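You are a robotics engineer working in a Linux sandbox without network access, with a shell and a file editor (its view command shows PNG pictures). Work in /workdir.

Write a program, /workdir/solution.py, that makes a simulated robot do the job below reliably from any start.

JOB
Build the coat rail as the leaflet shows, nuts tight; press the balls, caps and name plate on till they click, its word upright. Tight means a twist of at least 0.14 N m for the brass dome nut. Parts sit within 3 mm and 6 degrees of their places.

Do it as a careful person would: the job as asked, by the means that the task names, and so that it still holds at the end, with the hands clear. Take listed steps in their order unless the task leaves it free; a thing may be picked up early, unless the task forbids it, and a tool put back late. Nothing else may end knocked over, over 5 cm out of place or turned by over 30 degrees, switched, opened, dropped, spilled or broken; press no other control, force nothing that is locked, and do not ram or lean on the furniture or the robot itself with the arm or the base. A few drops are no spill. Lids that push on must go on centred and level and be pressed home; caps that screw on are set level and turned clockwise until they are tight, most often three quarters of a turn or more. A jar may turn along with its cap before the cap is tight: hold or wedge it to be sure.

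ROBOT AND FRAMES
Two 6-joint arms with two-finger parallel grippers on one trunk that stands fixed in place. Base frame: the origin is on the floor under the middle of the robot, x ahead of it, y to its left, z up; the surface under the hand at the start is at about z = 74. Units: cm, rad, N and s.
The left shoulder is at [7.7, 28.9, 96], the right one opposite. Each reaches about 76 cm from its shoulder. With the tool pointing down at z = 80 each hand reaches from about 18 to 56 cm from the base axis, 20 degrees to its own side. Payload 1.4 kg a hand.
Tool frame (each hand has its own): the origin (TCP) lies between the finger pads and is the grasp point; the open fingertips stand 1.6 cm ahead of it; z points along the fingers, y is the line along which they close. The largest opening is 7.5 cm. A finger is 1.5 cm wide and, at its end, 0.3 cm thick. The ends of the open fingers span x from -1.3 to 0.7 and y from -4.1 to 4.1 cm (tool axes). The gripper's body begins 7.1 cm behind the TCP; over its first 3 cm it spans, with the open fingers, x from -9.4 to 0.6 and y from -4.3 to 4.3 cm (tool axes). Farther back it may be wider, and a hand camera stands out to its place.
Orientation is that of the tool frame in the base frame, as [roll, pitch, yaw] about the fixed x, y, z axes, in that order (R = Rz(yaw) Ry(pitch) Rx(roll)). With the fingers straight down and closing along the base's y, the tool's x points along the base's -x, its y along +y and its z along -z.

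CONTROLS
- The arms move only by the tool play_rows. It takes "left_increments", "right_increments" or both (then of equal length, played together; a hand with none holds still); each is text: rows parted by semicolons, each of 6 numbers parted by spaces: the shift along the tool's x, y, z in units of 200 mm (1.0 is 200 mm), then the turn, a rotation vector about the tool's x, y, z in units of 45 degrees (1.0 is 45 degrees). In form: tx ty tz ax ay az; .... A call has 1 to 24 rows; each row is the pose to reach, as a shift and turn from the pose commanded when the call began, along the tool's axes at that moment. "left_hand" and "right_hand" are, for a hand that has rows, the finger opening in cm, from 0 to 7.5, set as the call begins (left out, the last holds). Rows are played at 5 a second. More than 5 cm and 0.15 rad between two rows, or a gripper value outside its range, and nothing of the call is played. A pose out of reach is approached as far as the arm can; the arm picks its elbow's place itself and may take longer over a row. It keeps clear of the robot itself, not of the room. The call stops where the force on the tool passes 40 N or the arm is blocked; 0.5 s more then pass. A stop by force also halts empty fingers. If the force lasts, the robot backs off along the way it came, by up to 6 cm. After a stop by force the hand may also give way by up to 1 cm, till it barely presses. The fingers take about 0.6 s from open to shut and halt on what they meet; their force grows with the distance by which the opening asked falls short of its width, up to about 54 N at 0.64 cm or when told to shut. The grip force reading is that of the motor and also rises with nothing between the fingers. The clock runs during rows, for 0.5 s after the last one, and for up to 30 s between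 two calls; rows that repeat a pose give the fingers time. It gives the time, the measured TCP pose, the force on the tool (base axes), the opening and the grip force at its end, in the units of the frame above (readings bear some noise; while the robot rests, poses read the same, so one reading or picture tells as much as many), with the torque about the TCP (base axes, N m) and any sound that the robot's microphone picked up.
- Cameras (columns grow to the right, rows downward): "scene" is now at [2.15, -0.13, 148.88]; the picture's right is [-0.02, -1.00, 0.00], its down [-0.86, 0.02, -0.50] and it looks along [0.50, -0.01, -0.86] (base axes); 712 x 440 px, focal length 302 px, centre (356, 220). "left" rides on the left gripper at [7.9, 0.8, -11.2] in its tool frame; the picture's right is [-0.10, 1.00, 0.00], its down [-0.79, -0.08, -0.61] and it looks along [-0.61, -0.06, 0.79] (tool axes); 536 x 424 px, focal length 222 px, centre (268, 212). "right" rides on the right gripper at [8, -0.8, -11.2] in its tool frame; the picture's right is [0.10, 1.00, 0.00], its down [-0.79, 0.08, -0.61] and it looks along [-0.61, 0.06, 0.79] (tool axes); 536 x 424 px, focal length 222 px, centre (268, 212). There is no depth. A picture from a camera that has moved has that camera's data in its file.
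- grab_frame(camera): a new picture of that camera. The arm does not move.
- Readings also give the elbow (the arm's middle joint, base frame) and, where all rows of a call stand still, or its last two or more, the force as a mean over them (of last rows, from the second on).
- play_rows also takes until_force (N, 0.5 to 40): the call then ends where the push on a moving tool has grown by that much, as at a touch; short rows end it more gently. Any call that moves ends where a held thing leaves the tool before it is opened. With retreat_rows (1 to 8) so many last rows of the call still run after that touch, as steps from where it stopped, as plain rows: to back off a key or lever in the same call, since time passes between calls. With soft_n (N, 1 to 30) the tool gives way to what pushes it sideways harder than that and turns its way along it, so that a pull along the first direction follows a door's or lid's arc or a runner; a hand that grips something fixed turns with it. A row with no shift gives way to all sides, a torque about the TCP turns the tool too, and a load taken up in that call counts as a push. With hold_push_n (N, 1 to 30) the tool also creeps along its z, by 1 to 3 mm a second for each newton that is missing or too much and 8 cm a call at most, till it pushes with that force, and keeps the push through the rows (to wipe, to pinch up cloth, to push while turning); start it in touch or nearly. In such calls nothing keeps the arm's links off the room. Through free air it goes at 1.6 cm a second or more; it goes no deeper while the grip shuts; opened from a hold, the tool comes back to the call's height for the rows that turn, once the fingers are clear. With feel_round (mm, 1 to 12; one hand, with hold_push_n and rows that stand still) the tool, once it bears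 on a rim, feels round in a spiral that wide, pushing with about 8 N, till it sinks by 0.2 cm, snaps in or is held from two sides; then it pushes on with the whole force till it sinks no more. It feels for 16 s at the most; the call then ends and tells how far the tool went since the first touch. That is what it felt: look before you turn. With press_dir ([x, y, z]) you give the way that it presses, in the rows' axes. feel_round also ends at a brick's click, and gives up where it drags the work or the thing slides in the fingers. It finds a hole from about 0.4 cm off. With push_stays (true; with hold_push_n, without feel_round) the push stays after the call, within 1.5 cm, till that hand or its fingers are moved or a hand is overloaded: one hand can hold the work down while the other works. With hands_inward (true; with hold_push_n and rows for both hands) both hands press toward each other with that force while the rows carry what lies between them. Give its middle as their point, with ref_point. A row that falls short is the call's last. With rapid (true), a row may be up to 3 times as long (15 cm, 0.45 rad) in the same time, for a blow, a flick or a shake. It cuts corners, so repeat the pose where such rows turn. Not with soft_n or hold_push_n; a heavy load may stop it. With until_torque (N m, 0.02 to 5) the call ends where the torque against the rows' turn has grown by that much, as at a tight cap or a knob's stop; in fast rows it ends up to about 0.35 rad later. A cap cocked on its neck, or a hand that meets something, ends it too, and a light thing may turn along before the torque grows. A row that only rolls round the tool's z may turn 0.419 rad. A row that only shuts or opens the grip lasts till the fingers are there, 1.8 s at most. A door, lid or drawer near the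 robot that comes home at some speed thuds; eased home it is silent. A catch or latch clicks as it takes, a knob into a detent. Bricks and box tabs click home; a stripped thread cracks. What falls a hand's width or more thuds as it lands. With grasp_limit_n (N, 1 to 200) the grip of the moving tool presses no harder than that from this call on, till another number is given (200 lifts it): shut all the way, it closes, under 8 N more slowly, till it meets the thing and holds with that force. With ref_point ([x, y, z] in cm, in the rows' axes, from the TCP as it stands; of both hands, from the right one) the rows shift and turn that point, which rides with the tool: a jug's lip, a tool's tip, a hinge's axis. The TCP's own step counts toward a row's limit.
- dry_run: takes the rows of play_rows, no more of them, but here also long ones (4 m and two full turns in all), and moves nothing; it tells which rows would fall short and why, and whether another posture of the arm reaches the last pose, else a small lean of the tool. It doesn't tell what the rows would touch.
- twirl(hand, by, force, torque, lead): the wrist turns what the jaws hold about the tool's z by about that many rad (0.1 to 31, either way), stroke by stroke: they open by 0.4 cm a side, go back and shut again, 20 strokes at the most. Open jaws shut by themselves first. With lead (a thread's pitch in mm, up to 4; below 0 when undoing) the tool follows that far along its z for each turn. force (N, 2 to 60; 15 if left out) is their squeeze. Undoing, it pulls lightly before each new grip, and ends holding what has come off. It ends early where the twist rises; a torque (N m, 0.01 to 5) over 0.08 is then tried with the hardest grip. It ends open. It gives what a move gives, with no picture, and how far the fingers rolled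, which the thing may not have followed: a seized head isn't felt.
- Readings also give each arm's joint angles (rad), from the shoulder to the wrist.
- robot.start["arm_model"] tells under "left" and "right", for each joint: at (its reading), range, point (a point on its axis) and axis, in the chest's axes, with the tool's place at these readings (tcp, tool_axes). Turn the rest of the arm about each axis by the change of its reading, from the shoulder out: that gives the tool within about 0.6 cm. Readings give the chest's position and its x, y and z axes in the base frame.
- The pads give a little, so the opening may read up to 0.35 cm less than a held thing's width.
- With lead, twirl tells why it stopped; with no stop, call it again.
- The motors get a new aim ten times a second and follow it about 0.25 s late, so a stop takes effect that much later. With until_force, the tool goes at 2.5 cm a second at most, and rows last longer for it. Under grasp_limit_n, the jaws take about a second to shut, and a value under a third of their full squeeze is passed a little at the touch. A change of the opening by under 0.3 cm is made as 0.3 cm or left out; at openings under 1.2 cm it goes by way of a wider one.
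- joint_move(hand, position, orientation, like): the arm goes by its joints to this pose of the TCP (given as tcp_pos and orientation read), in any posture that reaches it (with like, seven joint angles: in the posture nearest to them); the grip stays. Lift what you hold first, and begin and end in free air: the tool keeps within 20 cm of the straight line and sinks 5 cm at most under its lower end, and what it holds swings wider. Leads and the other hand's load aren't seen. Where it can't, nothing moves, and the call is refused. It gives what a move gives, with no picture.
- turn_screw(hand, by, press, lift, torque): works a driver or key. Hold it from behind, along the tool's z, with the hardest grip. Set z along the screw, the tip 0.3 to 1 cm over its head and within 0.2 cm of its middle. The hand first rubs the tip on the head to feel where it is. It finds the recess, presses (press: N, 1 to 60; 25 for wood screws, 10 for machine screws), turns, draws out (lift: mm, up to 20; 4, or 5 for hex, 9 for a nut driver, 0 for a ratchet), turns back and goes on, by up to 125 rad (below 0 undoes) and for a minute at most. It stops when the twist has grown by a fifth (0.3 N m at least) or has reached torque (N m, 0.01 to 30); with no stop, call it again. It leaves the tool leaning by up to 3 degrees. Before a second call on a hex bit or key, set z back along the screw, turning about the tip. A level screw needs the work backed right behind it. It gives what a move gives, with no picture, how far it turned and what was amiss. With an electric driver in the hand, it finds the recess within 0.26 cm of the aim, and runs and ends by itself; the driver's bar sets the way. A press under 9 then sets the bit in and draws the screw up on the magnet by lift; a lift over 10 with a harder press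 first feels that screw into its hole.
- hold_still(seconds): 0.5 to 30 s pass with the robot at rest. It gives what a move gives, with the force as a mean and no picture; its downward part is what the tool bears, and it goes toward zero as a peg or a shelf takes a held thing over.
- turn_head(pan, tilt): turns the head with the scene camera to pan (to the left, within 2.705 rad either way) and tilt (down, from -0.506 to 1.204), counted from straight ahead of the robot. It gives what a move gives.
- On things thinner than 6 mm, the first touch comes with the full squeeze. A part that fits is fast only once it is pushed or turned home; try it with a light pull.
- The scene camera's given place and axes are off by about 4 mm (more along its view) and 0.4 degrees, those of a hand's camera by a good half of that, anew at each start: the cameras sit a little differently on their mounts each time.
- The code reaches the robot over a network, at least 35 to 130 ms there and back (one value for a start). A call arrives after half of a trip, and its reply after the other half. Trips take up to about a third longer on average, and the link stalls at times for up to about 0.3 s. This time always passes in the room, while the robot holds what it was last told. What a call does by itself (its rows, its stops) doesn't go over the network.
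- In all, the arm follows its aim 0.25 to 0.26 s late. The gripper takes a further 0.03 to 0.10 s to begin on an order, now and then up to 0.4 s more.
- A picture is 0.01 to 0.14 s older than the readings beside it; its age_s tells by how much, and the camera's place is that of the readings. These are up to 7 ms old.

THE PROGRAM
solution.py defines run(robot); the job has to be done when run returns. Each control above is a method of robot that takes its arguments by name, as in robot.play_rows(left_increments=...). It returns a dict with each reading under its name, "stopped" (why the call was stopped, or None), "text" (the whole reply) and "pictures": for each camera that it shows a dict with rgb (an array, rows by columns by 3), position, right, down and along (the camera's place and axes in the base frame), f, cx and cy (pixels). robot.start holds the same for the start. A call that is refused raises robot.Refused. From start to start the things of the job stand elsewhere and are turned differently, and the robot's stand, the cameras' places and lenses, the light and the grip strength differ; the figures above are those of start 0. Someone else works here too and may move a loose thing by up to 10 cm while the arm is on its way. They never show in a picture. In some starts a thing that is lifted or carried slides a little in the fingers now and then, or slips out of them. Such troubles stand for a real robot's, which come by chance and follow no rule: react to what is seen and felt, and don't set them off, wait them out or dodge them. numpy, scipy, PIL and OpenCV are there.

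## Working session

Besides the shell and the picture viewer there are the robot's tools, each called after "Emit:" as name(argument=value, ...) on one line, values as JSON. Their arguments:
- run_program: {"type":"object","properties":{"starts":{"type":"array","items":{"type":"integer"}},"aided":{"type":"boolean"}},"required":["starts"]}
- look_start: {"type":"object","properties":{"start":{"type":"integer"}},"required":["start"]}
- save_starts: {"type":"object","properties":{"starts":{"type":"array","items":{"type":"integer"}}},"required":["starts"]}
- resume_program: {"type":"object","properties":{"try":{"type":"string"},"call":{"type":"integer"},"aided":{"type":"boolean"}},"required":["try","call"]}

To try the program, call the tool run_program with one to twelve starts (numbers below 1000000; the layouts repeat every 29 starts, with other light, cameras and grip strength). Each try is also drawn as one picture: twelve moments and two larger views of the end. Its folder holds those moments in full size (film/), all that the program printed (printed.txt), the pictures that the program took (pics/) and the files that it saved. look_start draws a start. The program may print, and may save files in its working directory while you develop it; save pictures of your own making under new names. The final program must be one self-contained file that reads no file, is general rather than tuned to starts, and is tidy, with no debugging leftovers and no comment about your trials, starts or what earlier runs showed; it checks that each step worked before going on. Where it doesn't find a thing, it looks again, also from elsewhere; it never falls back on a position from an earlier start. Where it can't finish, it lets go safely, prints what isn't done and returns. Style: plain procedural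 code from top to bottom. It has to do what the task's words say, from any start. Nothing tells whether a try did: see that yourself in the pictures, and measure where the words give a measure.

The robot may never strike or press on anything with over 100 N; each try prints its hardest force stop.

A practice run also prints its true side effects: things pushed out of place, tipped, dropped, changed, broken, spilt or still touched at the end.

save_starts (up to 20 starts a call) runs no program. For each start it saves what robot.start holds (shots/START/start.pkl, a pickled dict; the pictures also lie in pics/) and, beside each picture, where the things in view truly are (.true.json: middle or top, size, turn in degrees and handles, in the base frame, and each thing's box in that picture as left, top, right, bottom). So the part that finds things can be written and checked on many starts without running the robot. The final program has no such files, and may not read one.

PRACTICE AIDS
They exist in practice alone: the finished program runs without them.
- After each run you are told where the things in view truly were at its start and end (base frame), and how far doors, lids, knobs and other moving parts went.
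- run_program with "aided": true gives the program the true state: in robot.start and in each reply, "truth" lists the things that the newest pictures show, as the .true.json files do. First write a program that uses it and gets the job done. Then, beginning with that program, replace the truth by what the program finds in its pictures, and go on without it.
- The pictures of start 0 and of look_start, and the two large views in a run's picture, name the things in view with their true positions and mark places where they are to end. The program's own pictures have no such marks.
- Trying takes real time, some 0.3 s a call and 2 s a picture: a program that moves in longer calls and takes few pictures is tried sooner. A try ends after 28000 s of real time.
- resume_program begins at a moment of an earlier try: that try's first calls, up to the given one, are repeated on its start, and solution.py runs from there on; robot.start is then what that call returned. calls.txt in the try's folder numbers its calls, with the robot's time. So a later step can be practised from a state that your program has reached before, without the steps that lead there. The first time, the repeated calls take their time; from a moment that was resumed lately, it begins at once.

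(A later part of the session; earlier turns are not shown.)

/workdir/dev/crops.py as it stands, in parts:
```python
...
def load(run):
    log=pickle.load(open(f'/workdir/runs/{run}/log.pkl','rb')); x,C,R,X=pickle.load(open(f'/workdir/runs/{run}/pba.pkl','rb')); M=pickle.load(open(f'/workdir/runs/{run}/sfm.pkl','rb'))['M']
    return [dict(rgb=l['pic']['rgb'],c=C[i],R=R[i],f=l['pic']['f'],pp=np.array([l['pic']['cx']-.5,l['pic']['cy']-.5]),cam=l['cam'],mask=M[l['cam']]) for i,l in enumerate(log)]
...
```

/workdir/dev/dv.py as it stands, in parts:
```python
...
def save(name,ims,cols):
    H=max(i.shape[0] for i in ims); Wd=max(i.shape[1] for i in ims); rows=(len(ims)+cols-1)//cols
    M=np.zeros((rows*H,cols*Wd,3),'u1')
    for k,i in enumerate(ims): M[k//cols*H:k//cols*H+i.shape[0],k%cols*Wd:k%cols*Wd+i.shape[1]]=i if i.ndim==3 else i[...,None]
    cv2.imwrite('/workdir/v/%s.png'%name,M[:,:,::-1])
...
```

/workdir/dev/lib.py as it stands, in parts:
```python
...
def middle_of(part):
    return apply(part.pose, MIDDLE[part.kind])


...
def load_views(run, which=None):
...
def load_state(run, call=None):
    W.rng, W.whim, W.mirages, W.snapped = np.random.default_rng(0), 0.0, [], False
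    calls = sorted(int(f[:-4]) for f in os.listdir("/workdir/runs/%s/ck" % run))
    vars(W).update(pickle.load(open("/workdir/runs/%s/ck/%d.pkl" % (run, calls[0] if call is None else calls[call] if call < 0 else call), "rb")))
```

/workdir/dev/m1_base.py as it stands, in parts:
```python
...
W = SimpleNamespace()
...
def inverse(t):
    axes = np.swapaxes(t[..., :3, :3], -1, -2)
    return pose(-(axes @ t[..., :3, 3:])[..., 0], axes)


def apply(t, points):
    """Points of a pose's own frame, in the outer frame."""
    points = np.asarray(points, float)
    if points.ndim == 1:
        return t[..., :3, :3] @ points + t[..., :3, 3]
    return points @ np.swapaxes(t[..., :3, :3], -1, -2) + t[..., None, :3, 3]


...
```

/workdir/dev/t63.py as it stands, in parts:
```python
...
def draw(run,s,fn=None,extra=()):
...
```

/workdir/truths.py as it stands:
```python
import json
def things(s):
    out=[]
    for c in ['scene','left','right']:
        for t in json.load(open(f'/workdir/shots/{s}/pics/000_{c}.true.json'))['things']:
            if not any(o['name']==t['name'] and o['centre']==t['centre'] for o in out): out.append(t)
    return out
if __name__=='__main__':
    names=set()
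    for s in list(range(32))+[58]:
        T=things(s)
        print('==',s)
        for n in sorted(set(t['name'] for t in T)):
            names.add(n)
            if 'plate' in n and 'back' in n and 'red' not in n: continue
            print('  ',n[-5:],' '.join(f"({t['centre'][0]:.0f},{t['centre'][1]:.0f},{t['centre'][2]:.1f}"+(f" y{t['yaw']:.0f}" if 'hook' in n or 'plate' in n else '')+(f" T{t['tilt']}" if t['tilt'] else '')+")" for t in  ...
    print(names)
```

```bash
cd /workdir/dev; grep -n "TROUBLE" /workdir/runs/037_start*/log.txt | cut -c15-150 | grep -v start9/ 
```

```text
037_start15/log.txt:8:[82 139] TROUBLE in gather a ball has moved
037_start16/log.txt:82:[188 299] TROUBLE a nut is not where it was seen
037_start16/log.txt:509:[744 951] TROUBLE a hook does not go on
037_start16/log.txt:749:[1115 1542] TROUBLE a nut has come off
037_start16/log.txt:911:[1415 2096] TROUBLE a ball has moved
037_start17/log.txt:365:[662 1074] TROUBLE the nut has slipped
037_start17/log.txt:371:[678 1107] TROUBLE a nut is not where it was seen
037_start17/log.txt:379:[702 1156] TROUBLE a nut is not where it was seen
037_start18/log.txt:626:[1096 1779] TROUBLE a ball does not snap in
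037_start18/log.txt:767:[1323 2089] TROUBLE the name is not held fit for its seat
037_start19/log.txt:387:[699 1086] TROUBLE the arm was stopped on its way
037_start23/log.txt:59:[165 275] TROUBLE the arm was stopped on its way
037_start23/log.txt:238:[445 704] TROUBLE the arm was stopped on its way
037_start23/log.txt:321:[571 882] TROUBLE the hook has slipped
037_start28/log.txt:572:[1025 1774] TROUBLE a ball has moved
037_start49/log.txt:25:[147 379] TROUBLE in gather a name cannot be gripped
037_start49/log.txt:760:[1439 2369] TROUBLE the arm was stopped on its way
037_start49/log.txt:792:[1494 2446] TROUBLE a nut is stuck on the rail
037_start49/log.txt:1033:[1948 3117] TROUBLE a ball does not snap in
037_start49/log.txt:1048:[1977 3163] TROUBLE the arm was stopped on its way
037_start49/log.txt:1257:[2299 3612] TROUBLE a ball does not snap in
037_start8/log.txt:87:[201 309] TROUBLE the plate has slipped
037_start8/log.txt:277:[499 721] TROUBLE the arm was stopped on its way
037_start8/log.txt:757:[1279 2034] TROUBLE a ball does not snap in
```

```bash
cd /workdir/dev; L=/workdir/runs; sed -n 1000,1033p $L/037_start49/log.txt | cut -c1-140; echo; sed -n 1228,1257p $L/037_start49/log.txt | cut -c1-140 | grep -v lower;  echo; sed -n 605,630p $L/037_start18/log.txt | cut -c1-140| grep -v lower; echo;  sed -n 738,760p $L/037_start8/log.txt | cut -c1-140| grep -v lower
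```

```text
[1915 3092]    held [-0.004 -0.007  0.285] [0. 0. 0.] [0.067] 2.080
[1915 3092]    hover [-0.002  0.109  2.453] [ 0.016 -0.085 -0.026] 0.403 yaw 0 pitch 50
[1917 3093]    held [-0.002 -0.01   0.144] [-0.     0.001 -0.   ] [0.104] 2.080
[1917 3093]    hover [-0.028  0.039  1.579] [ 0.009 -0.188 -0.029] 0.409 yaw 0 pitch 50
[1919 3094]    held [0.006 0.001 0.169] [ 0.     0.005 -0.   ] [0.124] 2.080
[1919 3094]    hover [ 0.037 -0.066  1.405] [ 0.011 -0.153 -0.019] 0.403 yaw -0 pitch 50
[1921 3094]    held [ 0.001 -0.001  0.324] [-0.     0.002 -0.   ] [0.11] 2.080
[1921 3094]    hover [ 0.006 -0.072  1.212] [ 0.004 -0.084 -0.02 ] 0.405 yaw 0 pitch 50
[1921 3094] CHECKPOINT hover ball 0 call 1921 cpu 278 real 6609
[1922 3095]    lower 0.200 [ 0.071 -0.032  1.143] [1.6 0.  1. ]
[1923 3096]    lower 0.400 [ 0.197 -0.029  1.105] [-0.6  0.6  1.9]
[1924 3097]    lower 0.600 [ 0.39  -0.061  1.046] [-2.7 -0.1  4. ]
[1925 3098]    lower 0.800 [ 0.514 -0.073  1.027] [-1.1  0.6  2.5]
[1926 3098]    lower 1.000 [ 0.696 -0.021  0.998] [1.3 1.  2.2]
[1927 3099]    lower 1.200 [ 0.829 -0.022  0.929] [1.3 0.4 3.4]
[1928 3100]    lower 1.400 [ 0.899 -0.023  0.841] [ 0.5 -0.6  3.8]
[1929 3100]    lower 1.600 [ 0.968 -0.082  0.723] [ 1.1 -0.5  1.9]
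[1930 3101]    lower 1.800 [ 1.048 -0.141  0.515] [ 1.7 -1.2  2.9]
[1930 3101]    tap 0 0.52 [ 1.048 -0.141  0.515] F [ 1.7 -1.2  2.9] T [ 0.02 -0.05  0.  ] gap 2.080
[1932 3103]    lower 0.200 [ 0.856 -0.138  0.812] [1.1 0.2 3.8]
[1933 3104]    lower 0.400 [ 0.957 -0.166  0.654] [2.5 0.6 3.1]
[1934 3105]    lower 0.600 [ 0.993 -0.149  0.535] [ 1.6 -0.6  2.4]
[1935 3106]    lower 0.800 [ 1.041 -0.167  0.338] [ 3.6 -1.1  1.9]
[1936 3106]    lower 1.000 [ 1.031 -0.21   0.238] [-0.4 -0.8  3.7]
[1937 3107]    lower 1.200 [ 1.099 -0.24   0.16 ] [-0.3 -0.4  5.1]
[1937 3107]    tap 1 0.16 [ 1.099 -0.24   0.16 ] F [-0.3 -0.4  5.1] T [-0.01  0.06 -0.02] gap 2.080
[1938 3108]    push [ 1.21  -0.239  0.072] F [ 0.2 -0.2  5.4] T [0.01 0.   0.01] gap 2.080
[1939 3109]    push [ 1.276 -0.27  -0.147] F [ 2.7 -0.7  2.4] T [ 0.   -0.02  0.02] gap 2.080
[1940 3109]    push [ 1.325 -0.371 -0.516] F [2.6 0.2 0.7] T [-0.03 -0.06 -0.01] gap 2.080
[1941 3110]    push [ 1.305 -0.36  -0.685] F [ 2.3 -1.1  2.5] T [ 0.01  0.   -0.03] gap 2.080
[1942 3111]    push [ 1.383 -0.302 -0.883] F [-0.1 -0.3  3.7] T [ 0.01 -0.03 -0.02] gap 2.080
[1943 3112]    push [ 1.416 -0.29  -1.171] F [3.5 0.2 1. ] T [ 0.02  0.03 -0.01] gap 2.080
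[1944 3112]    push [ 1.203 -0.216 -1.79 ] F [ 2.9 -1.7  0.1] T [ 0.02 -0.02 -0.03] gap 2.080
[1948 3117] TROUBLE a ball does not snap in

[2270 3588]    held [ 0.003 -0.006  0.246] [ 0.     0.004 -0.   ] [0.151] 2.050
[2270 3588]    hover [-0.053 -0.128  1.411] [ 0.047 -0.009  0.026] 0.431 yaw -0 pitch 50
[2272 3589]    held [0.009 0.012 0.227] [0.    0.005 0.   ] [0.117] 2.050
[2272 3589]    hover [ 0.008 -0.106  1.226] [-0.023  0.051 -0.009] 0.450 yaw -0 pitch 50
[2272 3589] CHECKPOINT hover ball 3 call 2272 cpu 295 real 7287
[2275 3592]    tap 0 0.96 [ 0.101 -0.154  0.898] F [-2.4  0.7  7.3] T [-0.03  0.1  -0.03] gap 2.050
[2278 3594]    tap 1 0.91 [ 0.046 -0.159  0.901] F [-3.3 -0.9  5.5] T [-0.03  0.05 -0.02] gap 2.050
[2288 3602]    tap 2 0.28 [1.106 0.425 0.281] F [2.9 0.8 2.9] T [-0.02 -0.02 -0.02] gap 2.050
[2289 3603]    push [1.116 0.444 0.131] F [1.5 0.9 2.5] T [0. 0. 0.] gap 2.050
[2290 3604]    push [1.188 0.488 0.029] F [-0.4 -1.   4.4] T [-0.01  0.02  0.02] gap 2.050
[2291 3605]    push [ 1.313  0.573 -0.182] F [ 1.8 -0.3  2.5] T [-0.02 -0.04 -0.01] gap 2.050
[2292 3606]    push [ 1.422  0.624 -0.524] F [3.9 2.5 1.2] T [-0.03 -0.09  0.  ] gap 2.050
[2293 3606]    push [ 1.398  0.682 -0.705] F [2.  0.7 0.5] T [-0.02  0.    0.04] gap 2.050
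[2294 3607]    push [ 1.432  0.615 -0.944] F [1.8 0.6 0.8] T [ 0.   -0.02 -0.01] gap 2.050
[2295 3608]    push [ 1.436  0.588 -1.213] F [ 1.3 -0.4  1.4] T [-0.02 -0.01  0.01] gap 2.050
[2299 3612] TROUBLE a ball does not snap in

[1074 1758]    tap 3 0.80 [0.006 0.313 0.779] F [ 0.  -0.6  5.9] T [-0.04  0.05  0.02] gap 2.020
[1078 1762]    tap 4 0.23 [ 0.041 -0.215  0.194] F [ 0.5 -1.5  6.3] T [-0.06 -0.01  0.01] gap 2.020
[1079 1763]    push [ 0.002 -0.183  0.147] F [-0.5 -0.7  7.6] T [-0.02  0.03  0.03] gap 2.020
[1080 1764]    push [-0.056 -0.176  0.078] F [-1.5 -3.3  9.9] T [-0.11  0.01  0.  ] gap 2.020
[1081 1764]    push [-0.069 -0.153  0.038] F [-2.2 -3.7 10.4] T [-0.13  0.04  0.  ] gap 2.020
[1082 1765]    push [-0.115 -0.17  -0.061] F [-1.8 -4.1 13.6] T [-0.12  0.04  0.  ] gap 2.020
[1083 1766]    push [-0.123 -0.166 -0.114] F [-2.  -5.3 15.7] T [-0.16  0.09  0.01] gap 2.020
[1084 1767]    push [-0.154 -0.146 -0.155] F [-3.1 -7.8 18.7] T [-0.19  0.12  0.04] gap 2.020
[1085 1767]    push [-0.184 -0.126 -0.254] F [-3.7 -8.4 21.2] T [-0.16  0.14  0.05] gap 2.020
[1086 1768]    push [-0.175 -0.124 -0.342] F [-4.4 -9.6 23.2] T [-0.11  0.05  0.04] gap 2.020
[1087 1769]    push [-0.196 -0.134 -0.424] F [ -4.8 -10.8  25.1] T [-0.14  0.08 -0.02] gap 2.020
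[1088 1770]    push [-0.255 -0.116 -0.483] F [ -5.7 -11.9  26.4] T [-0.07  0.08  0.05] gap 2.020
[1089 1771]    push [-0.285 -0.132 -0.771] F [ -5.7 -12.4  27.7] T [-0.09  0.11  0.06] gap 2.020
[1090 1771]    push [-0.369 -0.164 -1.049] F [ -4.6 -13.   27.4] T [-0.06  0.14  0.07] gap 2.020
[1091 1772]    push [-0.36  -0.188 -1.158] F [ -5.2 -12.2  28.1] T [-0.01  0.1   0.02] gap 2.020
[1092 1773]    push [-0.423 -0.219 -1.282] F [ -6.5 -14.6  29.4] T [0.01 0.13 0.03] gap 2.020
[1096 1779] TROUBLE a ball does not snap in
[1104 1794]    rail [ 0.015  0.071 -0.006] -0.003 [0.499 0.318 0.512] [ 0.929  0.818 -0.609]
[1104 1794] check ball 2 [-0.074 -0.063  0.14 ] [-0.012  0.037 -0.   ] [0.615 0.415 0.503]
[1104 1794]       truth [41.4, 18.6, 84.1] err [0.08 0.02 0.06] yaw 121.000 tilt 0
[1106 1798] plan left direct 0.098 3.700 yaw 10 pitch 7 [2.2]

[1262 2018]    tap 0 0.25 [-0.056  0.092  0.165] F [-2.9 -3.9  8.3] T [-0.12  0.07  0.03] gap 2.030
[1263 2019]    push [-0.068  0.079  0.107] F [-3.8 -5.   9.5] T [-0.08  0.03  0.01] gap 2.030
[1264 2020]    push [-0.047  0.062  0.02 ] F [-5.1 -5.7 12.2] T [-0.05  0.08 -0.01] gap 2.030
[1265 2021]    push [-0.118  0.081 -0.028] F [-4.7 -7.4 13.8] T [-0.18  0.12 -0.01] gap 2.030
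[1266 2022]    push [-0.065  0.033 -0.083] F [-5.9 -6.2 14.9] T [-0.12  0.09 -0.01] gap 2.030
[1267 2022]    push [-0.094  0.063 -0.181] F [-8.8 -9.9 18.1] T [-0.12  0.1  -0.02] gap 2.030
[1268 2023]    push [-0.096  0.063 -0.225] F [-6.8 -9.8 17.9] T [-0.18  0.12 -0.04] gap 2.030
[1269 2024]    push [-0.059  0.059 -0.34 ] F [-10.  -11.6  21.5] T [-0.11  0.12 -0.02] gap 2.030
[1270 2025]    push [-0.078  0.071 -0.433] F [-10.8 -13.7  23. ] T [-0.13  0.06 -0.01] gap 2.030
[1271 2026]    push [-0.088  0.084 -0.515] F [-11.6 -14.7  24.2] T [-0.07  0.03  0.01] gap 2.030
[1272 2026]    push [-0.093  0.072 -0.575] F [-12.2 -16.9  26.4] T [-0.1   0.05 -0.03] gap 2.030
[1273 2027]    push [-0.093  0.059 -0.821] F [-13.4 -15.7  27. ] T [-0.08  0.03  0.  ] gap 2.030
[1274 2028]    push [-0.092  0.009 -1.129] F [-13.3 -16.9  26.9] T [-0.03  0.04  0.  ] gap 2.030
[1275 2028]    push [-0.117  0.026 -1.367] F [-12.6 -15.7  26.6] T [-0.03  0.02  0.  ] gap 2.030
[1276 2028]    >> play_rows {} ['heard: snap']
[1279 2034] TROUBLE a ball does not snap in
[1287 2052]    rail [ 0.032  0.068 -0.006] -0.000 [0.461 0.541 0.353] [-0.467  2.212 -1.775]
[1287 2052] check ball 2 [-0.03  -0.017  0.029] [-0.021  0.02  -0.   ] [0.596 0.525 0.254]
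[1287 2052]       truth [46.5, 23.6, 84.0] err [-0.04 -0.02  0.07] yaw 154.000 tilt 0
```

```bash
cd /workdir/dev; L=/workdir/runs; for x in 19:387 23:59 23:238 49:760 49:1048 8:277; do s=${x%:*}; n=${x#*:}; echo "== $s"; sed -n "$((n-3)),$((n+1))p" $L/037_start$s/log.txt | cut -c1-230; done
```

```text
== 19
[696 1084]    shut 2.080 2.140
[698 1086]    held [ 0.072  0.001 -0.189] [0. 0. 0.] [0.547] 2.180
[699 1086]    >> play_rows {} ['stopped in row 1 (left hand): the held thing left the tool; the commanded pose is now the measured one']
[699 1086] TROUBLE the arm was stopped on its way
[706 1099]    rail [ 0.025 -0.051 -0.018] 0.005 [0.574 0.347 0.288] [ 2.658 -1.749 -2.822]
== 23
[162 273]    shut 3.310 3.360
[164 274]    held [ 0.051 -0.023 -0.002] [-0.001 -0.013  0.002] [0.63] 3.310
[165 274]    >> play_rows {} ['stopped in row 3 (left hand): the held thing left the tool; the commanded pose is now the measured one']
[165 275] TROUBLE the arm was stopped on its way
[173 289]    rail [ 0.052 -0.01  -0.071] 0.004 [0.531 0.484 0.384] [ 0.717  2.277 -4.564]
== 23
[444 702]    held [-0.087 -0.007  0.002] [ 0.002  0.007 -0.006] [0.674] 1.670
[444 702]    put [26.748 53.8   74.   ] tilt 0 0.610 2.920 0.113
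[445 702]    >> play_rows {} ['stopped in row 5 (left hand): the held thing left the tool; the commanded pose is now the measured one']
[445 704] TROUBLE the arm was stopped on its way
[452 717]    rail [ 0.012  0.107 -0.065] 0.005 [0.711 0.449 0.731] [ 0.936 -1.342 -1.993]
== 49
[1436 2366]    shut 2.050 2.140
[1438 2367]    held [ 0.01   0.005 -0.054] [-0.     0.005  0.   ] [0.543] 2.050
[1439 2367]    >> play_rows {} ['stopped in row 9 (right hand): the held thing left the tool; the commanded pose is now the measured one']
[1439 2369] TROUBLE the arm was stopped on its way
[1448 2389]    rail [ 0.043  0.125 -0.012] 0.000 [0.569 0.453 0.475] [ 1.927 -0.652 -1.993]
== 49
[1976 3160]    held [ 0.005  0.002 -0.101] [-0.     0.003 -0.   ] [0.129] 2.080
[1976 3160]    put [42.5 -3.  74. ] tilt 0 0.000 2.662 0.000
[1977 3160]    >> play_rows {} ['stopped in row 7 (left hand): the held thing left the tool; the commanded pose is now the measured one']
[1977 3163] TROUBLE the arm was stopped on its way
[1984 3171]    rail [ 0.034 -0.069 -0.161] -0.003 [0.377 0.412 0.404] [ 0.931  0.703 -0.249]
== 8
[496 718]    shut 1.710 1.800
[498 719]    held [-0.038  0.005 -0.053] [0.004 0.005 0.005] [0.522] 1.710
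[499 719]    >> play_rows {} ['stopped in row 4 (left hand): the held thing left the tool; the commanded pose is now the measured one']
[499 721] TROUBLE the arm was stopped on its way
[506 733]    rail [0.025 0.014 0.106] 0.001 [0.638 0.63  0.387] [ 0.472  2.055 -2.955]
```

```bash
cd /workdir/dev; L=/workdir/runs; awk 'NR>=330 && NR<=560' $L/037_start16/log.txt | grep -v "lower\|tap [2-9]\|tap 1[0-4]" | cut -c1-170 | head -90
```

```text
[594 832]    tap 15 1.73 [ 0.346 -0.419  1.712] F [-2.7  0.2  5.8] T [ 0.06 -0.02 -0.01] gap 1.710
[596 833]    pull [-0.451  0.052  0.067] [ 1.4 -0.4  3.2]
[597 834]    pull [-1.141  0.253  0.287] [ 3.1 -1.4 -0.7]
[599 835]    held [-0.101  0.009  0.159] [-0.009  0.051 -0.005] [0.606] 1.710
[603 839]    held [-0.038 -0.006  0.057] [-0.011  0.028 -0.001] [0.572] 1.710
[603 839]    hover [-0.692  0.143  1.962 -0.695  0.15   1.841] [ 0.047 -0.036  0.032] 0.565 yaw -0 pitch 36
[605 840]    held [-0.054 -0.007  0.148] [-0.01   0.047 -0.001] [0.592] 1.710
[605 840]    hover [-0.301  0.129  1.749 -0.301  0.12   1.76 ] [ 0.056 -0.032  0.086] 0.566 yaw -0 pitch 38
[607 841]    held [-0.067  0.001  0.153] [-0.009  0.049 -0.002] [0.566] 1.710
[607 841]    hover [-0.117  0.054  1.742 -0.117  0.04   1.745] [-0.001 -0.109  0.004] 0.525 yaw -1 pitch 37
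[609 841]    held [-0.063 -0.004  0.151] [-0.01   0.048 -0.001] [0.578] 1.710
[609 841]    hover [ 0.22  -0.057  1.578  0.22  -0.054  1.595] [-0.    -0.093 -0.033] 0.538 yaw -0 pitch 38
[611 842]    held [-0.065 -0.005  0.153] [-0.01   0.049 -0.001] [0.582] 1.710
[611 842]    hover [-0.212  0.004  1.9   -0.212  0.004  1.888] [0.052 0.01  0.096] 0.544 yaw -0 pitch 37
[613 843]    held [-0.064  0.001  0.159] [-0.009  0.05  -0.001] [0.581] 1.710
[613 843]    hover [-0.149 -0.075  1.94  -0.149 -0.08   1.933] [0.085 0.119 0.059] 0.533 yaw -0 pitch 37
[615 844]    held [-0.072  0.006  0.172] [-0.009  0.053 -0.002] [0.569] 1.710
[615 844]    hover [0.003 0.037 1.761 0.003 0.035 1.765] [0.062 0.1   0.015] 0.526 yaw -0 pitch 37
[617 845]    held [-0.044 -0.011  0.152] [-0.011  0.049 -0.   ] [0.588] 1.710
[617 845]    hover [0.092 0.011 1.588 0.092 0.017 1.587] [ 0.058  0.116 -0.014] 0.537 yaw -0 pitch 37
[617 845] CHECKPOINT hover hook 2 call 617 cpu 118 real 1415
[620 847]    tap 0 1.60 [ 0.524 -0.154  1.531] F [-2.8  0.1  7.6] T [0.1  0.04 0.  ] gap 1.710
[622 849]    tap 1 1.58 [ 0.367 -0.064  1.552] F [-1.5 -0.3  6.2] T [0.04 0.   0.01] gap 1.710
[667 890]    tap 15 1.60 [ 0.423 -0.453  1.572] F [-2.   0.   6.2] T [0.05 0.01 0.03] gap 1.710
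[669 891]    pull [-0.053  0.03   0.579] [ 0.3  0.6 -1. ]
[670 892]    pull [-0.057  0.     1.337] [ 1.3 -0.4 -2.3]
[672 893]    held [-0.054 -0.011  0.123] [-0.013  0.048  0.002] [0.648] 1.710
[676 897]    held [-0.086  0.008  0.197] [-0.011  0.067 -0.001] [0.587] 1.710
[676 897]    hover [-0.039 -0.213  2.413 -0.04  -0.223  2.461] [0.085 0.113 0.04 ] 0.543 yaw -0 pitch 37
[678 898]    held [-0.077  0.005  0.196] [-0.011  0.067 -0.001] [0.588] 1.710
[678 898]    hover [ 0.07  -0.112  2.092  0.07  -0.115  2.104] [0.087 0.12  0.042] 0.548 yaw -0 pitch 36
[680 899]    held [-0.069 -0.011  0.187] [-0.013  0.064  0.   ] [0.578] 1.710
[680 899]    hover [-0.017  0.003  1.839 -0.017  0.007  1.827] [0.078 0.121 0.015] 0.550 yaw -0 pitch 36
[682 900]    held [-0.089 -0.016  0.211] [-0.014  0.072  0.001] [0.577] 1.710
[682 900]    hover [ 0.254 -0.059  1.58   0.253 -0.051  1.607] [0.065 0.142 0.007] 0.543 yaw -0 pitch 37
[684 900]    held [-0.089  0.003  0.204] [-0.012  0.071 -0.001] [0.587] 1.710
[684 900]    hover [-0.11   0.112  1.922 -0.11   0.098  1.909] [0.072 0.094 0.104] 0.559 yaw -0 pitch 36
[686 901]    held [-0.089  0.017  0.211] [-0.01   0.071 -0.003] [0.574] 1.710
[686 901]    hover [0.006 0.191 2.002 0.006 0.198 1.995] [ 0.037 -0.075 -0.   ] 0.553 yaw -0 pitch 36
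[688 902]    held [-0.09  -0.003  0.219] [-0.012  0.074 -0.   ] [0.578] 1.710
[688 902]    hover [-0.021  0.133  1.715 -0.021  0.141  1.724] [ 0.047 -0.079  0.019] 0.558 yaw -0 pitch 36
[690 903]    held [-0.083 -0.005  0.202] [-0.013  0.071 -0.   ] [0.573] 1.710
[690 903]    hover [0.118 0.046 1.571 0.118 0.043 1.574] [ 0.037 -0.119 -0.019] 0.551 yaw -0 pitch 36
[690 903] CHECKPOINT hover hook 2 call 690 cpu 118 real 1596
[692 905]    tap 0 1.61 [ 0.507 -0.031  1.583] F [-0.5  0.2  6.1] T [0.08 0.04 0.01] gap 1.710
[695 908]    tap 1 1.57 [0.371 0.058 1.568] F [-1.3  0.8  5.1] T [ 0.03 -0.04  0.02] gap 1.710
[744 951]    tap 15 1.07 [ 0.585 -0.556  0.98 ] F [-4.3  0.1  8.5] T [ 0.07 -0.12  0.  ] gap 1.710
[744 951] TROUBLE a hook does not go on
[746 952]    pull [-0.152  0.031  0.49 ] [-2.   0.  -0.2]
[747 953]    pull [-0.147  0.001  1.337] [ 0.9 -0.7 -1.2]
[748 954]    put [43.6 58.5 74. ] tilt 0 0.000 -1.000 0.000
[752 962]    landed [-0.109 -0.058 -0.056] [-3.5 -2.6  5.5]
[761 975]    rail [ 0.089  0.02  -0.124] -0.002 [0.587 0.552 0.563] [-0.361  0.349  0.807]
[761 975] check hook 2 [0.156 0.285 0.387] [-0.015 -0.035  0.048] [0.071 0.06  0.037]
[761 975]       truth [48.2, 31.5, 80.3] err [  0.17 -12.81   0.  ] yaw -91.000 tilt 0
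[770 1000] examine left hook [40.802 58.401 77.   ] -> [40.791 58.477 76.845] tilt 0 yaw 0 [0.465 0.344 0.564]
[770 1000]       truth [40.7, 58.5, 77.3] err [ 0.09 -0.02 -0.46] yaw -90.000 tilt 0
[770 1000] plan left direct 1.689 3.300 yaw 0 pitch 50 [1.8]
[776 1010]    rail [ 0.118  0.043 -0.078] -0.004 [0.64  0.572 0.391] [ 0.678  2.705 -1.858]
[778 1014]    over [ 0.116 -0.034  0.091] 0.588
[782 1018]    down [-0.061 -0.056 -0.031] [-7.2 -3.1  7.7]
[783 1019]    shut 1.710 1.800
[785 1020]    held [-0.08  -0.046  0.031] [-0.005  0.013  0.026] [0.683] 1.710
[789 1028]    held [-0.057 -0.048  0.023] [-0.005  0.012  0.025] [0.666] 1.670
[789 1028]    hover [-0.057 -0.004  2.275 -0.057 -0.006  2.259] [-0.014  0.031  0.006] 0.456 yaw -2 pitch 49
[791 1029]    held [-0.06  -0.058  0.017] [-0.005  0.01   0.026] [0.653] 1.670
[791 1029]    hover [-0.059  0.001  1.991 -0.058  0.001  1.972] [-0.009  0.03   0.018] 0.444 yaw -2 pitch 49
[793 1030]    held [-0.054 -0.063  0.014] [-0.005  0.01   0.027] [0.64] 1.670
[793 1030]    hover [ 0.013 -0.016  1.814  0.013 -0.015  1.815] [0.015 0.046 0.025] 0.420 yaw -2 pitch 50
[795 1030]    held [-0.049 -0.072  0.021] [-0.006  0.011  0.027] [0.637] 1.670
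[795 1030]    hover [ 0.135 -0.049  1.67   0.135 -0.043  1.691] [ 0.029  0.043 -0.017] 0.410 yaw -2 pitch 50
[797 1031]    held [-0.056 -0.049  0.026] [-0.004  0.012  0.024] [0.652] 1.670
[797 1031]    hover [-0.047  0.005  1.997 -0.047  0.001  2.005] [0.038 0.037 0.078] 0.432 yaw -2 pitch 50
[799 1032]    held [-0.065 -0.045  0.028] [-0.004  0.013  0.024] [0.665] 1.670
[799 1032]    hover [-0.076  0.017  1.95  -0.076  0.011  1.957] [ 0.008 -0.016  0.026] 0.439 yaw -2 pitch 50
[801 1033]    held [-0.058 -0.056  0.024] [-0.004  0.013  0.025] [0.631] 1.670
[801 1033]    hover [-0.089 -0.007  1.706 -0.089  0.003  1.697] [ 0.004 -0.035  0.007] 0.420 yaw -2 pitch 49
[803 1034]    held [-0.057 -0.061  0.02 ] [-0.004  0.012  0.025] [0.653] 1.670
[803 1034]    hover [ 0.113 -0.058  1.671  0.113 -0.045  1.682] [ 0.009  0.043 -0.021] 0.434 yaw -2 pitch 50
[803 1034] CHECKPOINT hover hook 2 call 803 cpu 128 real 1886
[807 1037]    tap 0 1.69 [ 0.934 -0.21   1.681] F [-0.8  0.   5.5] T [0.05 0.02 0.04] gap 1.670
[811 1041]    tap 1 1.74 [ 0.931 -0.172  1.666] F [-3.9  1.1  8. ] T [ 0.07  0.01 -0.01] gap 1.670
```

```bash
cd /workdir/dev; L=/workdir/runs; awk 'NR>=225 && NR<=330' $L/037_start16/log.txt | grep -v "lower\|tap [2-9]\|tap 1[0-4]\|held" | cut -c1-150 | tail -32; echo ...; awk 'NR>=560 && NR<=660' $L/037_start16/log.txt | grep -v "lower\|held" | cut -c1-130 | head -24; cat > t76.py <<'E'
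from t63 import *
load_state('037_start16',803); im=draw(None,16); print(W.rail[:3,3],W.rack[:3,3],[(p.kind,middle_of(p).round(1)) for p in W.parts])
V=load_views('037_start16'); hv=[v for v in V if v.tag=='hover' and v.camera=='left']
import os
k=[v for v in V if 798<=int(os.path.basename(v.file).split('_')[0])<=806]
print([(os.path.basename(v.file),v.tag) for v in k])
save('a',[im[150:500,100:700]]+[v.rgb for v in k[-1:]],2)
E
python t76.py
```

```text
[482 704]       truth [48.1, 31.5, 80.3] err [ 0.15 -0.01 -0.3 ] yaw -91.000 tilt 0
[482 704] CHECKPOINT done hook 1 call 482 cpu 105 real 1069
[490 726] examine left hook [29.69  55.265 77.   ] -> [29.651 55.267 77.039] tilt 0 yaw -72 [0.374 0.552 0.528]
[490 726]       truth [29.6, 55.4, 77.3] err [ 0.05 -0.13 -0.26] yaw -162.000 tilt 0
[490 726] plan left staged 21.889 3.300 yaw 108 pitch -10 [1.8]
[492 729]    over [-0.001 -0.029 -0.035] 0.442
[494 731]    down [ 0.018 -0.006 -0.077] [-0.5 -0.7  2.3]
[495 732]    shut 1.710 1.800
[497 734]    put [39.7   60.752 74.   ] tilt 0 0.367 21.557 0.081
[504 744]    landed [-0.05   0.066 -0.151] [-1.6 -2.6  5.1]
[513 756] examine left hook [41.  58.5 77. ] -> [40.965 58.552 76.908] tilt 0 yaw 120 [0.548 0.526 0.518]
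[513 756]       truth [40.9, 58.5, 77.3] err [ 0.06  0.05 -0.39] yaw 30.000 tilt 0
[513 756] plan left direct 18.967 3.300 yaw 120 pitch 40 [1.8]
[519 767]    rail [-0.052  0.006 -0.069] 0.003 [0.356 0.6   0.464] [ 0.804 -2.017 -0.274]
[521 771]    over [-0.052  0.027 -0.101] 0.425
[523 773]    down [-0.017 -0.027  0.113] [-0.2 -0.2  1. ]
[524 774]    shut 1.710 1.800
[530 783]    hover [-0.035 -0.021  2.312 -0.035 -0.021  2.301] [0.045 0.085 0.054] 0.520 yaw 0 pitch 40
[532 784]    hover [ 0.075 -0.065  2.197  0.075 -0.064  2.197] [0.029 0.124 0.019] 0.512 yaw 0 pitch 40
[534 785]    hover [ 0.577 -0.16   2.179  0.577 -0.162  2.23 ] [-0.001  0.095 -0.072] 0.510 yaw 0 pitch 41
[536 786]    hover [ 0.784 -0.177  2.169  0.782 -0.174  2.242] [-0.053  0.103 -0.142] 0.502 yaw 0 pitch 42
[538 787]    hover [ 0.417 -0.033  2.177  0.416 -0.036  2.224] [-0.047 -0.006 -0.04 ] 0.502 yaw 0 pitch 41
[540 788]    hover [ 0.401 -0.03   2.186  0.401 -0.027  2.228] [-0.085 -0.034 -0.086] 0.514 yaw 0 pitch 41
[542 789]    hover [ 0.425 -0.028  2.166  0.425 -0.027  2.209] [-0.118 -0.01  -0.156] 0.515 yaw 0 pitch 41
[544 790]    hover [0.478 0.007 2.125 0.477 0.015 2.19 ] [-0.151  0.06  -0.203] 0.512 yaw 1 pitch 41
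[546 790]    hover [0.428 0.015 2.143 0.427 0.021 2.183] [-0.12   0.026 -0.084] 0.511 yaw 0 pitch 41
[548 791]    hover [0.416 0.015 2.135 0.416 0.027 2.178] [-0.163 -0.076 -0.107] 0.510 yaw 0 pitch 41
[550 792]    hover [0.428 0.002 2.131 0.427 0.013 2.165] [-0.194 -0.12  -0.212] 0.522 yaw 0 pitch 41
[552 793]    hover [0.475 0.004 2.105 0.475 0.002 2.151] [-0.213 -0.075 -0.306] 0.503 yaw 0 pitch 41
[552 793] CHECKPOINT hover hook 2 call 552 cpu 117 real 1244
[552 793]    tap 0 2.54 [0.475 0.002 2.151] F [-6.3  1.8 20.6] T [ 0.09 -0.03  0.03] gap 1.710
[553 794]    tap 1 2.46 [ 0.14  -0.049  2.282] F [-0.9  0.  12.2] T [ 0.05 -0.11  0.  ] gap 1.710
...
[825 1053]    tap 4 0.16 [-0.051 -0.146  0.162] F [-1.4  0.3  4.2] T [0.05 0.13 0.01] gap 1.670
[834 1067]    rail [ 0.109 -0.011 -0.212] -0.002 [0.613 0.342 0.572] [ 2.168 -3.913  2.576]
[834 1067] check hook 2 [-0.018 -0.009  0.011] [ 0.001 -0.003  0.018] [0.581 0.536 0.639]
[834 1067]       truth [48.2, 18.4, 80.3] err [ 0.11  0.02 -0.35] yaw -89.000 tilt 0
[834 1067] CHECKPOINT done hook 2 call 834 cpu 129 real 1971
[843 1087] examine left hook [34.073 67.057 77.   ] -> [33.929 67.051 76.983] tilt 0 yaw -138 [0.472 0.482 0.482]
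[843 1087]       truth [33.9, 67.2, 77.3] err [ 0.03 -0.15 -0.32] yaw 132.000 tilt 0
[843 1087] plan left staged 2.805 3.300 yaw 42 pitch -0 [1.8]
[845 1092]    over [ 0.066 -0.049 -0.05 ] 0.461
[847 1094]    down [ 0.042 -0.036  0.031] [1.1 2.4 1.6]
[848 1096]    shut 1.710 1.800
[850 1097]    put [32.752 58.7   74.   ] tilt 0 0.000 2.603 0.000
[856 1105]    landed [ 0.017  0.013 -0.122] [-1.6 -1.5  5.8]
[865 1118] examine left hook [30.5 60.  77. ] -> [30.538 60.095 76.937] tilt 0 yaw -30 [0.346 0.471 0.573]
[865 1118]       truth [30.4, 60.2, 77.3] err [ 0.14 -0.11 -0.36] yaw -120.000 tilt 0
[865 1118] plan left direct 0.013 3.300 yaw -30 pitch 10 [1.8]
[871 1128]    rail [ 0.123  0.018 -0.085] -0.004 [0.677 0.595 0.504] [ 0.025  2.797 -1.303]
[873 1133]    over [-0.002  0.005 -0.066] 0.485
[875 1135]    down [-0.081  0.036  0.062] [ 0.4 -1.1  2.7]
[876 1136]    shut 1.710 1.800
[883 1147]    hover [-0.125 -0.148  2.386 -0.125 -0.156  2.387] [-0.008  0.11  -0.011] 0.607 yaw -0 pitch 9
[885 1147]    hover [ 0.041 -0.065  2.08   0.041 -0.078  2.088] [-0.011  0.1   -0.026] 0.603 yaw -0 pitch 9
[887 1148]    hover [0.055 0.082 1.731 0.055 0.093 1.741] [-0.004  0.065 -0.021] 0.595 yaw 0 pitch 9
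[889 1149]    hover [0.063 0.073 1.479 0.063 0.077 1.48 ] [-0.034  0.031 -0.03 ] 0.592 yaw 0 pitch 9
[49.143 24.959 76.714] [31.943 24.313 74.6  ] [('name', array([ 29.4, -14. ,  74.5])), ('hook', array([34.1, 67.1, 77. ])), ('ball', array([33.5,  3.5, 75. ])), ('ball', array([ 35. , -23.7,  75. ])), ('ball', array([50.4, -2.1, 75. ])), ('ball', array([ 29.3, 100.2,  75. ])), ('nut', array([ 61.7, -12.9,  74.8])), ('nut', array([27.5, -2.6, 74.8])), ('nut', array([ 36.4, -19.4,  75.8])), ('nut', array([50.5, 20. , 77.4])), ('cap', array([55.5, -6.3, 76.3])), ('cap', array([ 50.1, -17.4,  76.3]))]
[]
```

```bash
cd /workdir/dev; L=/workdir/runs; awk 'NR>=70 && NR<=135' $L/037_start16/log.txt | grep -v "lower\|tap [2-9]\|tap 1[0-4]\|hover" | cut -c1-170; ls $L/037_start16/pics | sed -n '100,104p'; ls $L/037_start16; grep -n "examine.*nut" -A1 $L/037_start16/log.txt | cut -c1-170
```

```text
[167 248] CHECKPOINT done plate 1 call 167 cpu 41 real 415
[175 274] examine left green [29.991 13.998 75.7  ] -> [29.9   14.128 75.769] tilt 0 yaw 169 [0.395 0.285 0.493]
[175 274]       truth [29.9, 14.2, 75.7] err [-0.   -0.07  0.07] yaw -101.000 tilt 0
[175 274]    neighbour nut [30.354 18.02  75.496] 0.613 [0.031 0.166 0.049]
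[175 274]    neighbour nut [30.598 18.4   75.217] 0.583 [0.035 0.16  0.   ]
[175 274] ASIDE nut [30.53  15.291 76.79 ]
[181 283] examine left nut [30.53  15.291 76.79 ] -> [30.566 15.392 76.78 ] tilt 0 yaw -0 [0.536 0.478 0.533]
[181 283]       truth [30.5, 15.3, 76.7] err [0.07 0.09 0.08] yaw -10.000 tilt 0
[181 283]    neighbour nut [31.122 10.652 74.363] 0.545 [0.189 0.197 0.055]
[181 283]    neighbour nut [29.191 10.611 74.106] 0.456 [0.121 0.147 0.121]
[188 299] examine right nut [30.566 15.392 76.78 ] -> [30.838 15.253 77.844] tilt 0 yaw -0 [0.177 0.1   0.314]
[188 299]       truth [30.5, 15.3, 76.7] err [ 0.34 -0.05  1.14] yaw -10.000 tilt 0
[188 299] TROUBLE a nut is not where it was seen
[197 316]    rail [-0.072 -0.008  0.03 ] 0.001 [0.539 0.567 0.589] [-0.165 -0.78   0.805]
[197 316] check plate 2 [-0.021 -0.     0.173] [ 0.004  0.02  -0.015] [0.043 0.038 0.024]
[197 316]       truth [49.6, 31.5, 76.8] err [ -0.04 -13.05   0.32] yaw -90.000 tilt 0
[205 342] examine left green [29.991 13.999 75.7  ] -> [29.911 14.165 75.721] tilt 0 yaw 169 [0.423 0.229 0.619]
[205 342]       truth [29.9, 14.2, 75.7] err [ 0.01 -0.04  0.02] yaw -101.000 tilt 0
[205 342]    neighbour nut [27.504 17.486 75.136] 0.413 [0.13  0.042 0.139]
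[205 342]    neighbour nut [27.142 11.477 75.591] 0.379 [0.214 0.094 0.194]
[205 342]    neighbour ball [29.601 15.623 77.397] 0.384 [0.121 0.089 0.081]
[205 342] plan left staged 11.367 4.210 yaw -11 pitch -30 [3.36]
[207 346]    over [-0.061 -0.056  0.045] 0.449
[209 348]    down [-0.025  0.006  0.022] [-1.2  1.2  0.9]
[210 350]    shut 3.310 3.360
[212 351]    held [-0.036 -0.007  0.057] [ 0.     0.004 -0.002] [0.576] 3.310
[212 351]    put [35. 45. 74.] tilt 0 1.568 5.891 0.092
[217 358]    landed [ 0.021  0.014 -0.037] [-0.5  0.4  4.1]
[226 370] examine left green [35.  45.  74.2] -> [35.024 45.153 74.195] tilt 0 yaw 90 [0.377 0.641 0.591]
[226 370]       truth [35.0, 45.2, 74.2] err [ 0.02 -0.05 -0.  ] yaw 0.000 tilt 0
[226 370]    neighbour nut [34.464 45.583 75.264] 1.000 [0.328 0.32  0.356]
[226 370] plan left direct 2.644 4.860 yaw 90 pitch -0 [3.36]
[232 380]    rail [ 0.002  0.005 -0.024] -0.002 [0.537 0.379 0.543] [ 0.259 -0.894  1.313]
[234 385]    over [ 0.008  0.069 -0.012] 0.531
[236 387]    down [-0.085  0.008 -0.006] [-2.4  0.   1.7]
[237 388]    shut 3.310 3.360
[239 390]    held [-0.014 -0.001 -0.053] [-0.002 -0.009 -0.001] [0.502] 3.310
[243 395]    held [ 0.008 -0.001 -0.021] [ 0.001 -0.018  0.001] [0.747] 3.310
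[245 396]    held [ 0.013 -0.    -0.008] [ 0.001 -0.021 -0.001] [0.746] 3.310
[247 397]    held [ 0.014 -0.003 -0.006] [-0.    -0.019  0.001] [0.743] 3.310
[249 398]    held [ 0.013 -0.003 -0.002] [-0.001 -0.02   0.001] [0.744] 3.310
[261 407]    tap 0 -0.07 [-0.029 -0.031 -0.104] F [ 2.7 -1.   6.4] T [0.12 0.25 0.03] gap 3.310
[270 419]    rail [-0.012 -0.035  0.008] -0.003 [0.579 0.456 0.277] [0.096 0.126 1.238]
[270 419] check plate 2 [ 0.063 -0.064 -0.17 ] [ 0.004  0.008 -0.003] [0.554 0.599 0.686]
[270 419]       truth [49.6, 18.5, 76.8] err [ 0.08 -0.14 -0.04] yaw -90.000 tilt 0
[270 419] CHECKPOINT done plate 2 call 270 cpu 66 real 658
1059_scene.png
1062_left.json
1062_left.png
1064_left.json
1064_left.png
calls.txt
ck
film
film.png
log.txt
pics
printed.txt
rows.pkl
solution.py
views.pkl
76:[181 283] examine left nut [30.53  15.291 76.79 ] -> [30.566 15.392 76.78 ] tilt 0 yaw -0 [0.536 0.478 0.533]
77-[181 283]       truth [30.5, 15.3, 76.7] err [0.07 0.09 0.08] yaw -10.000 tilt 0
--
80:[188 299] examine right nut [30.566 15.392 76.78 ] -> [30.838 15.253 77.844] tilt 0 yaw -0 [0.177 0.1   0.314]
81-[188 299]       truth [30.5, 15.3, 76.7] err [ 0.34 -0.05  1.14] yaw -10.000 tilt 0
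--
628:[929 1198] examine left nut [49.592 20.297 77.45 ] -> [49.958 21.228 77.672] tilt 0 yaw 0 [0.409 0.327 0.331]
629-[929 1198]       truth [49.9, 21.3, 77.6] err [ 0.06 -0.07  0.07] yaw -6.000 tilt 12
--
676:[1012 1368] examine left nut [27.346 -2.58  74.85 ] -> [27.277 -2.399 74.88 ] tilt 0 yaw -0 [0.625 0.607 0.557]
677-[1012 1368]       truth [27.3, -2.4, 74.9] err [-0.02  0.   -0.02] yaw -175.000 tilt 0
--
781:[1180 1641] examine right nut [ 61.548 -12.939  74.85 ] -> [ 61.436 -12.834  74.913] tilt 0 yaw 0 [0.616 0.662 0.505]
782-[1180 1641]       truth [61.4, -12.8, 74.9] err [ 0.04 -0.03  0.01] yaw 98.000 tilt 0
--
795:[1203 1679] examine left nut [27.5  -3.   74.85] -> [27.399 -2.965 74.882] tilt 0 yaw -0 [0.603 0.575 0.612]
796-[1203 1679]       truth [27.4, -3.0, 74.9] err [-0.    0.04 -0.02] yaw -133.000 tilt 0
--
842:[1291 1855] examine right nut [ 36.753 -19.648  74.85 ] -> [ 36.216 -19.04   75.838] tilt 0 yaw 0 [0.527 0.617 0.573]
843-[1291 1855]       truth [36.2, -19.1, 75.7] err [0.02 0.06 0.14] yaw 73.000 tilt 0
--
854:[1313 1890] examine left nut [27.5  -3.   74.85] -> [27.452 -3.023 74.818] tilt 0 yaw 0 [0.58  0.586 0.556]
855-[1313 1890]       truth [27.4, -3.0, 74.9] err [ 0.05 -0.02 -0.08] yaw 23.000 tilt 0
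```

```bash
cd /workdir/dev; export OMP_NUM_THREADS=1 OPENBLAS_NUM_THREADS=1; cat > t77.py <<'E'
from dv import *
import glob,os,collections
n=0
for run in sorted(glob.glob('/workdir/runs/03[27]_start*')):
    r=run.split('/')[-1]; out=collections.OrderedDict()
    for f in sorted(os.listdir(run+'/ck'),key=lambda f:int(f[:-4])):
        S=pickle.load(open(run+'/ck/'+f,'rb'))
        if S['held'] is None: continue
        n+=1
        for p in S['parts']:
            m=apply(inverse(S['rail']),middle_of(p))
            if abs(m[0])<5.5 and abs(m[1])<21.5: out.setdefault((p.kind,int(round(m[0])),int(round(m[1]))),[]).append((f[:-4],S['held'].kind,round(getattr(p,'score',0),2)))
    print(r,{k:(len(v),v[0]) for k,v in out.items()})
print(n)
E
python t77.py
```

```text
032_start1 {}
032_start11 {}
032_start12 {}
032_start13 {}
032_start14 {}
032_start2 {('nut', -3, -5): (9, ('521', 'hook', np.float64(0.39))), ('nut', -3, -7): (1, ('1742', 'cap', np.float64(0.42)))}
032_start3 {('nut', 3, 15): (2, ('2144', 'nut', np.float64(0.52)))}
032_start4 {}
032_start5 {}
032_start6 {}
032_start7 {('nut', -3, -5): (1, ('519', 'hook', np.float64(0.54)))}
032_start8 {}
037_start10 {}
037_start15 {}
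037_start16 {('nut', 1, -6): (6, ('304', 'plate', np.float64(0.7))), ('nut', 1, -5): (1, ('803', 'hook', np.float64(0.6))), ('nut', 1, -4): (1, ('889', 'hook', np.float64(0.54)))}
037_start17 {}
037_start18 {}
037_start19 {}
037_start22 {}
037_start23 {}
037_start28 {}
037_start49 {}
037_start8 {}
037_start9 {}
510
```

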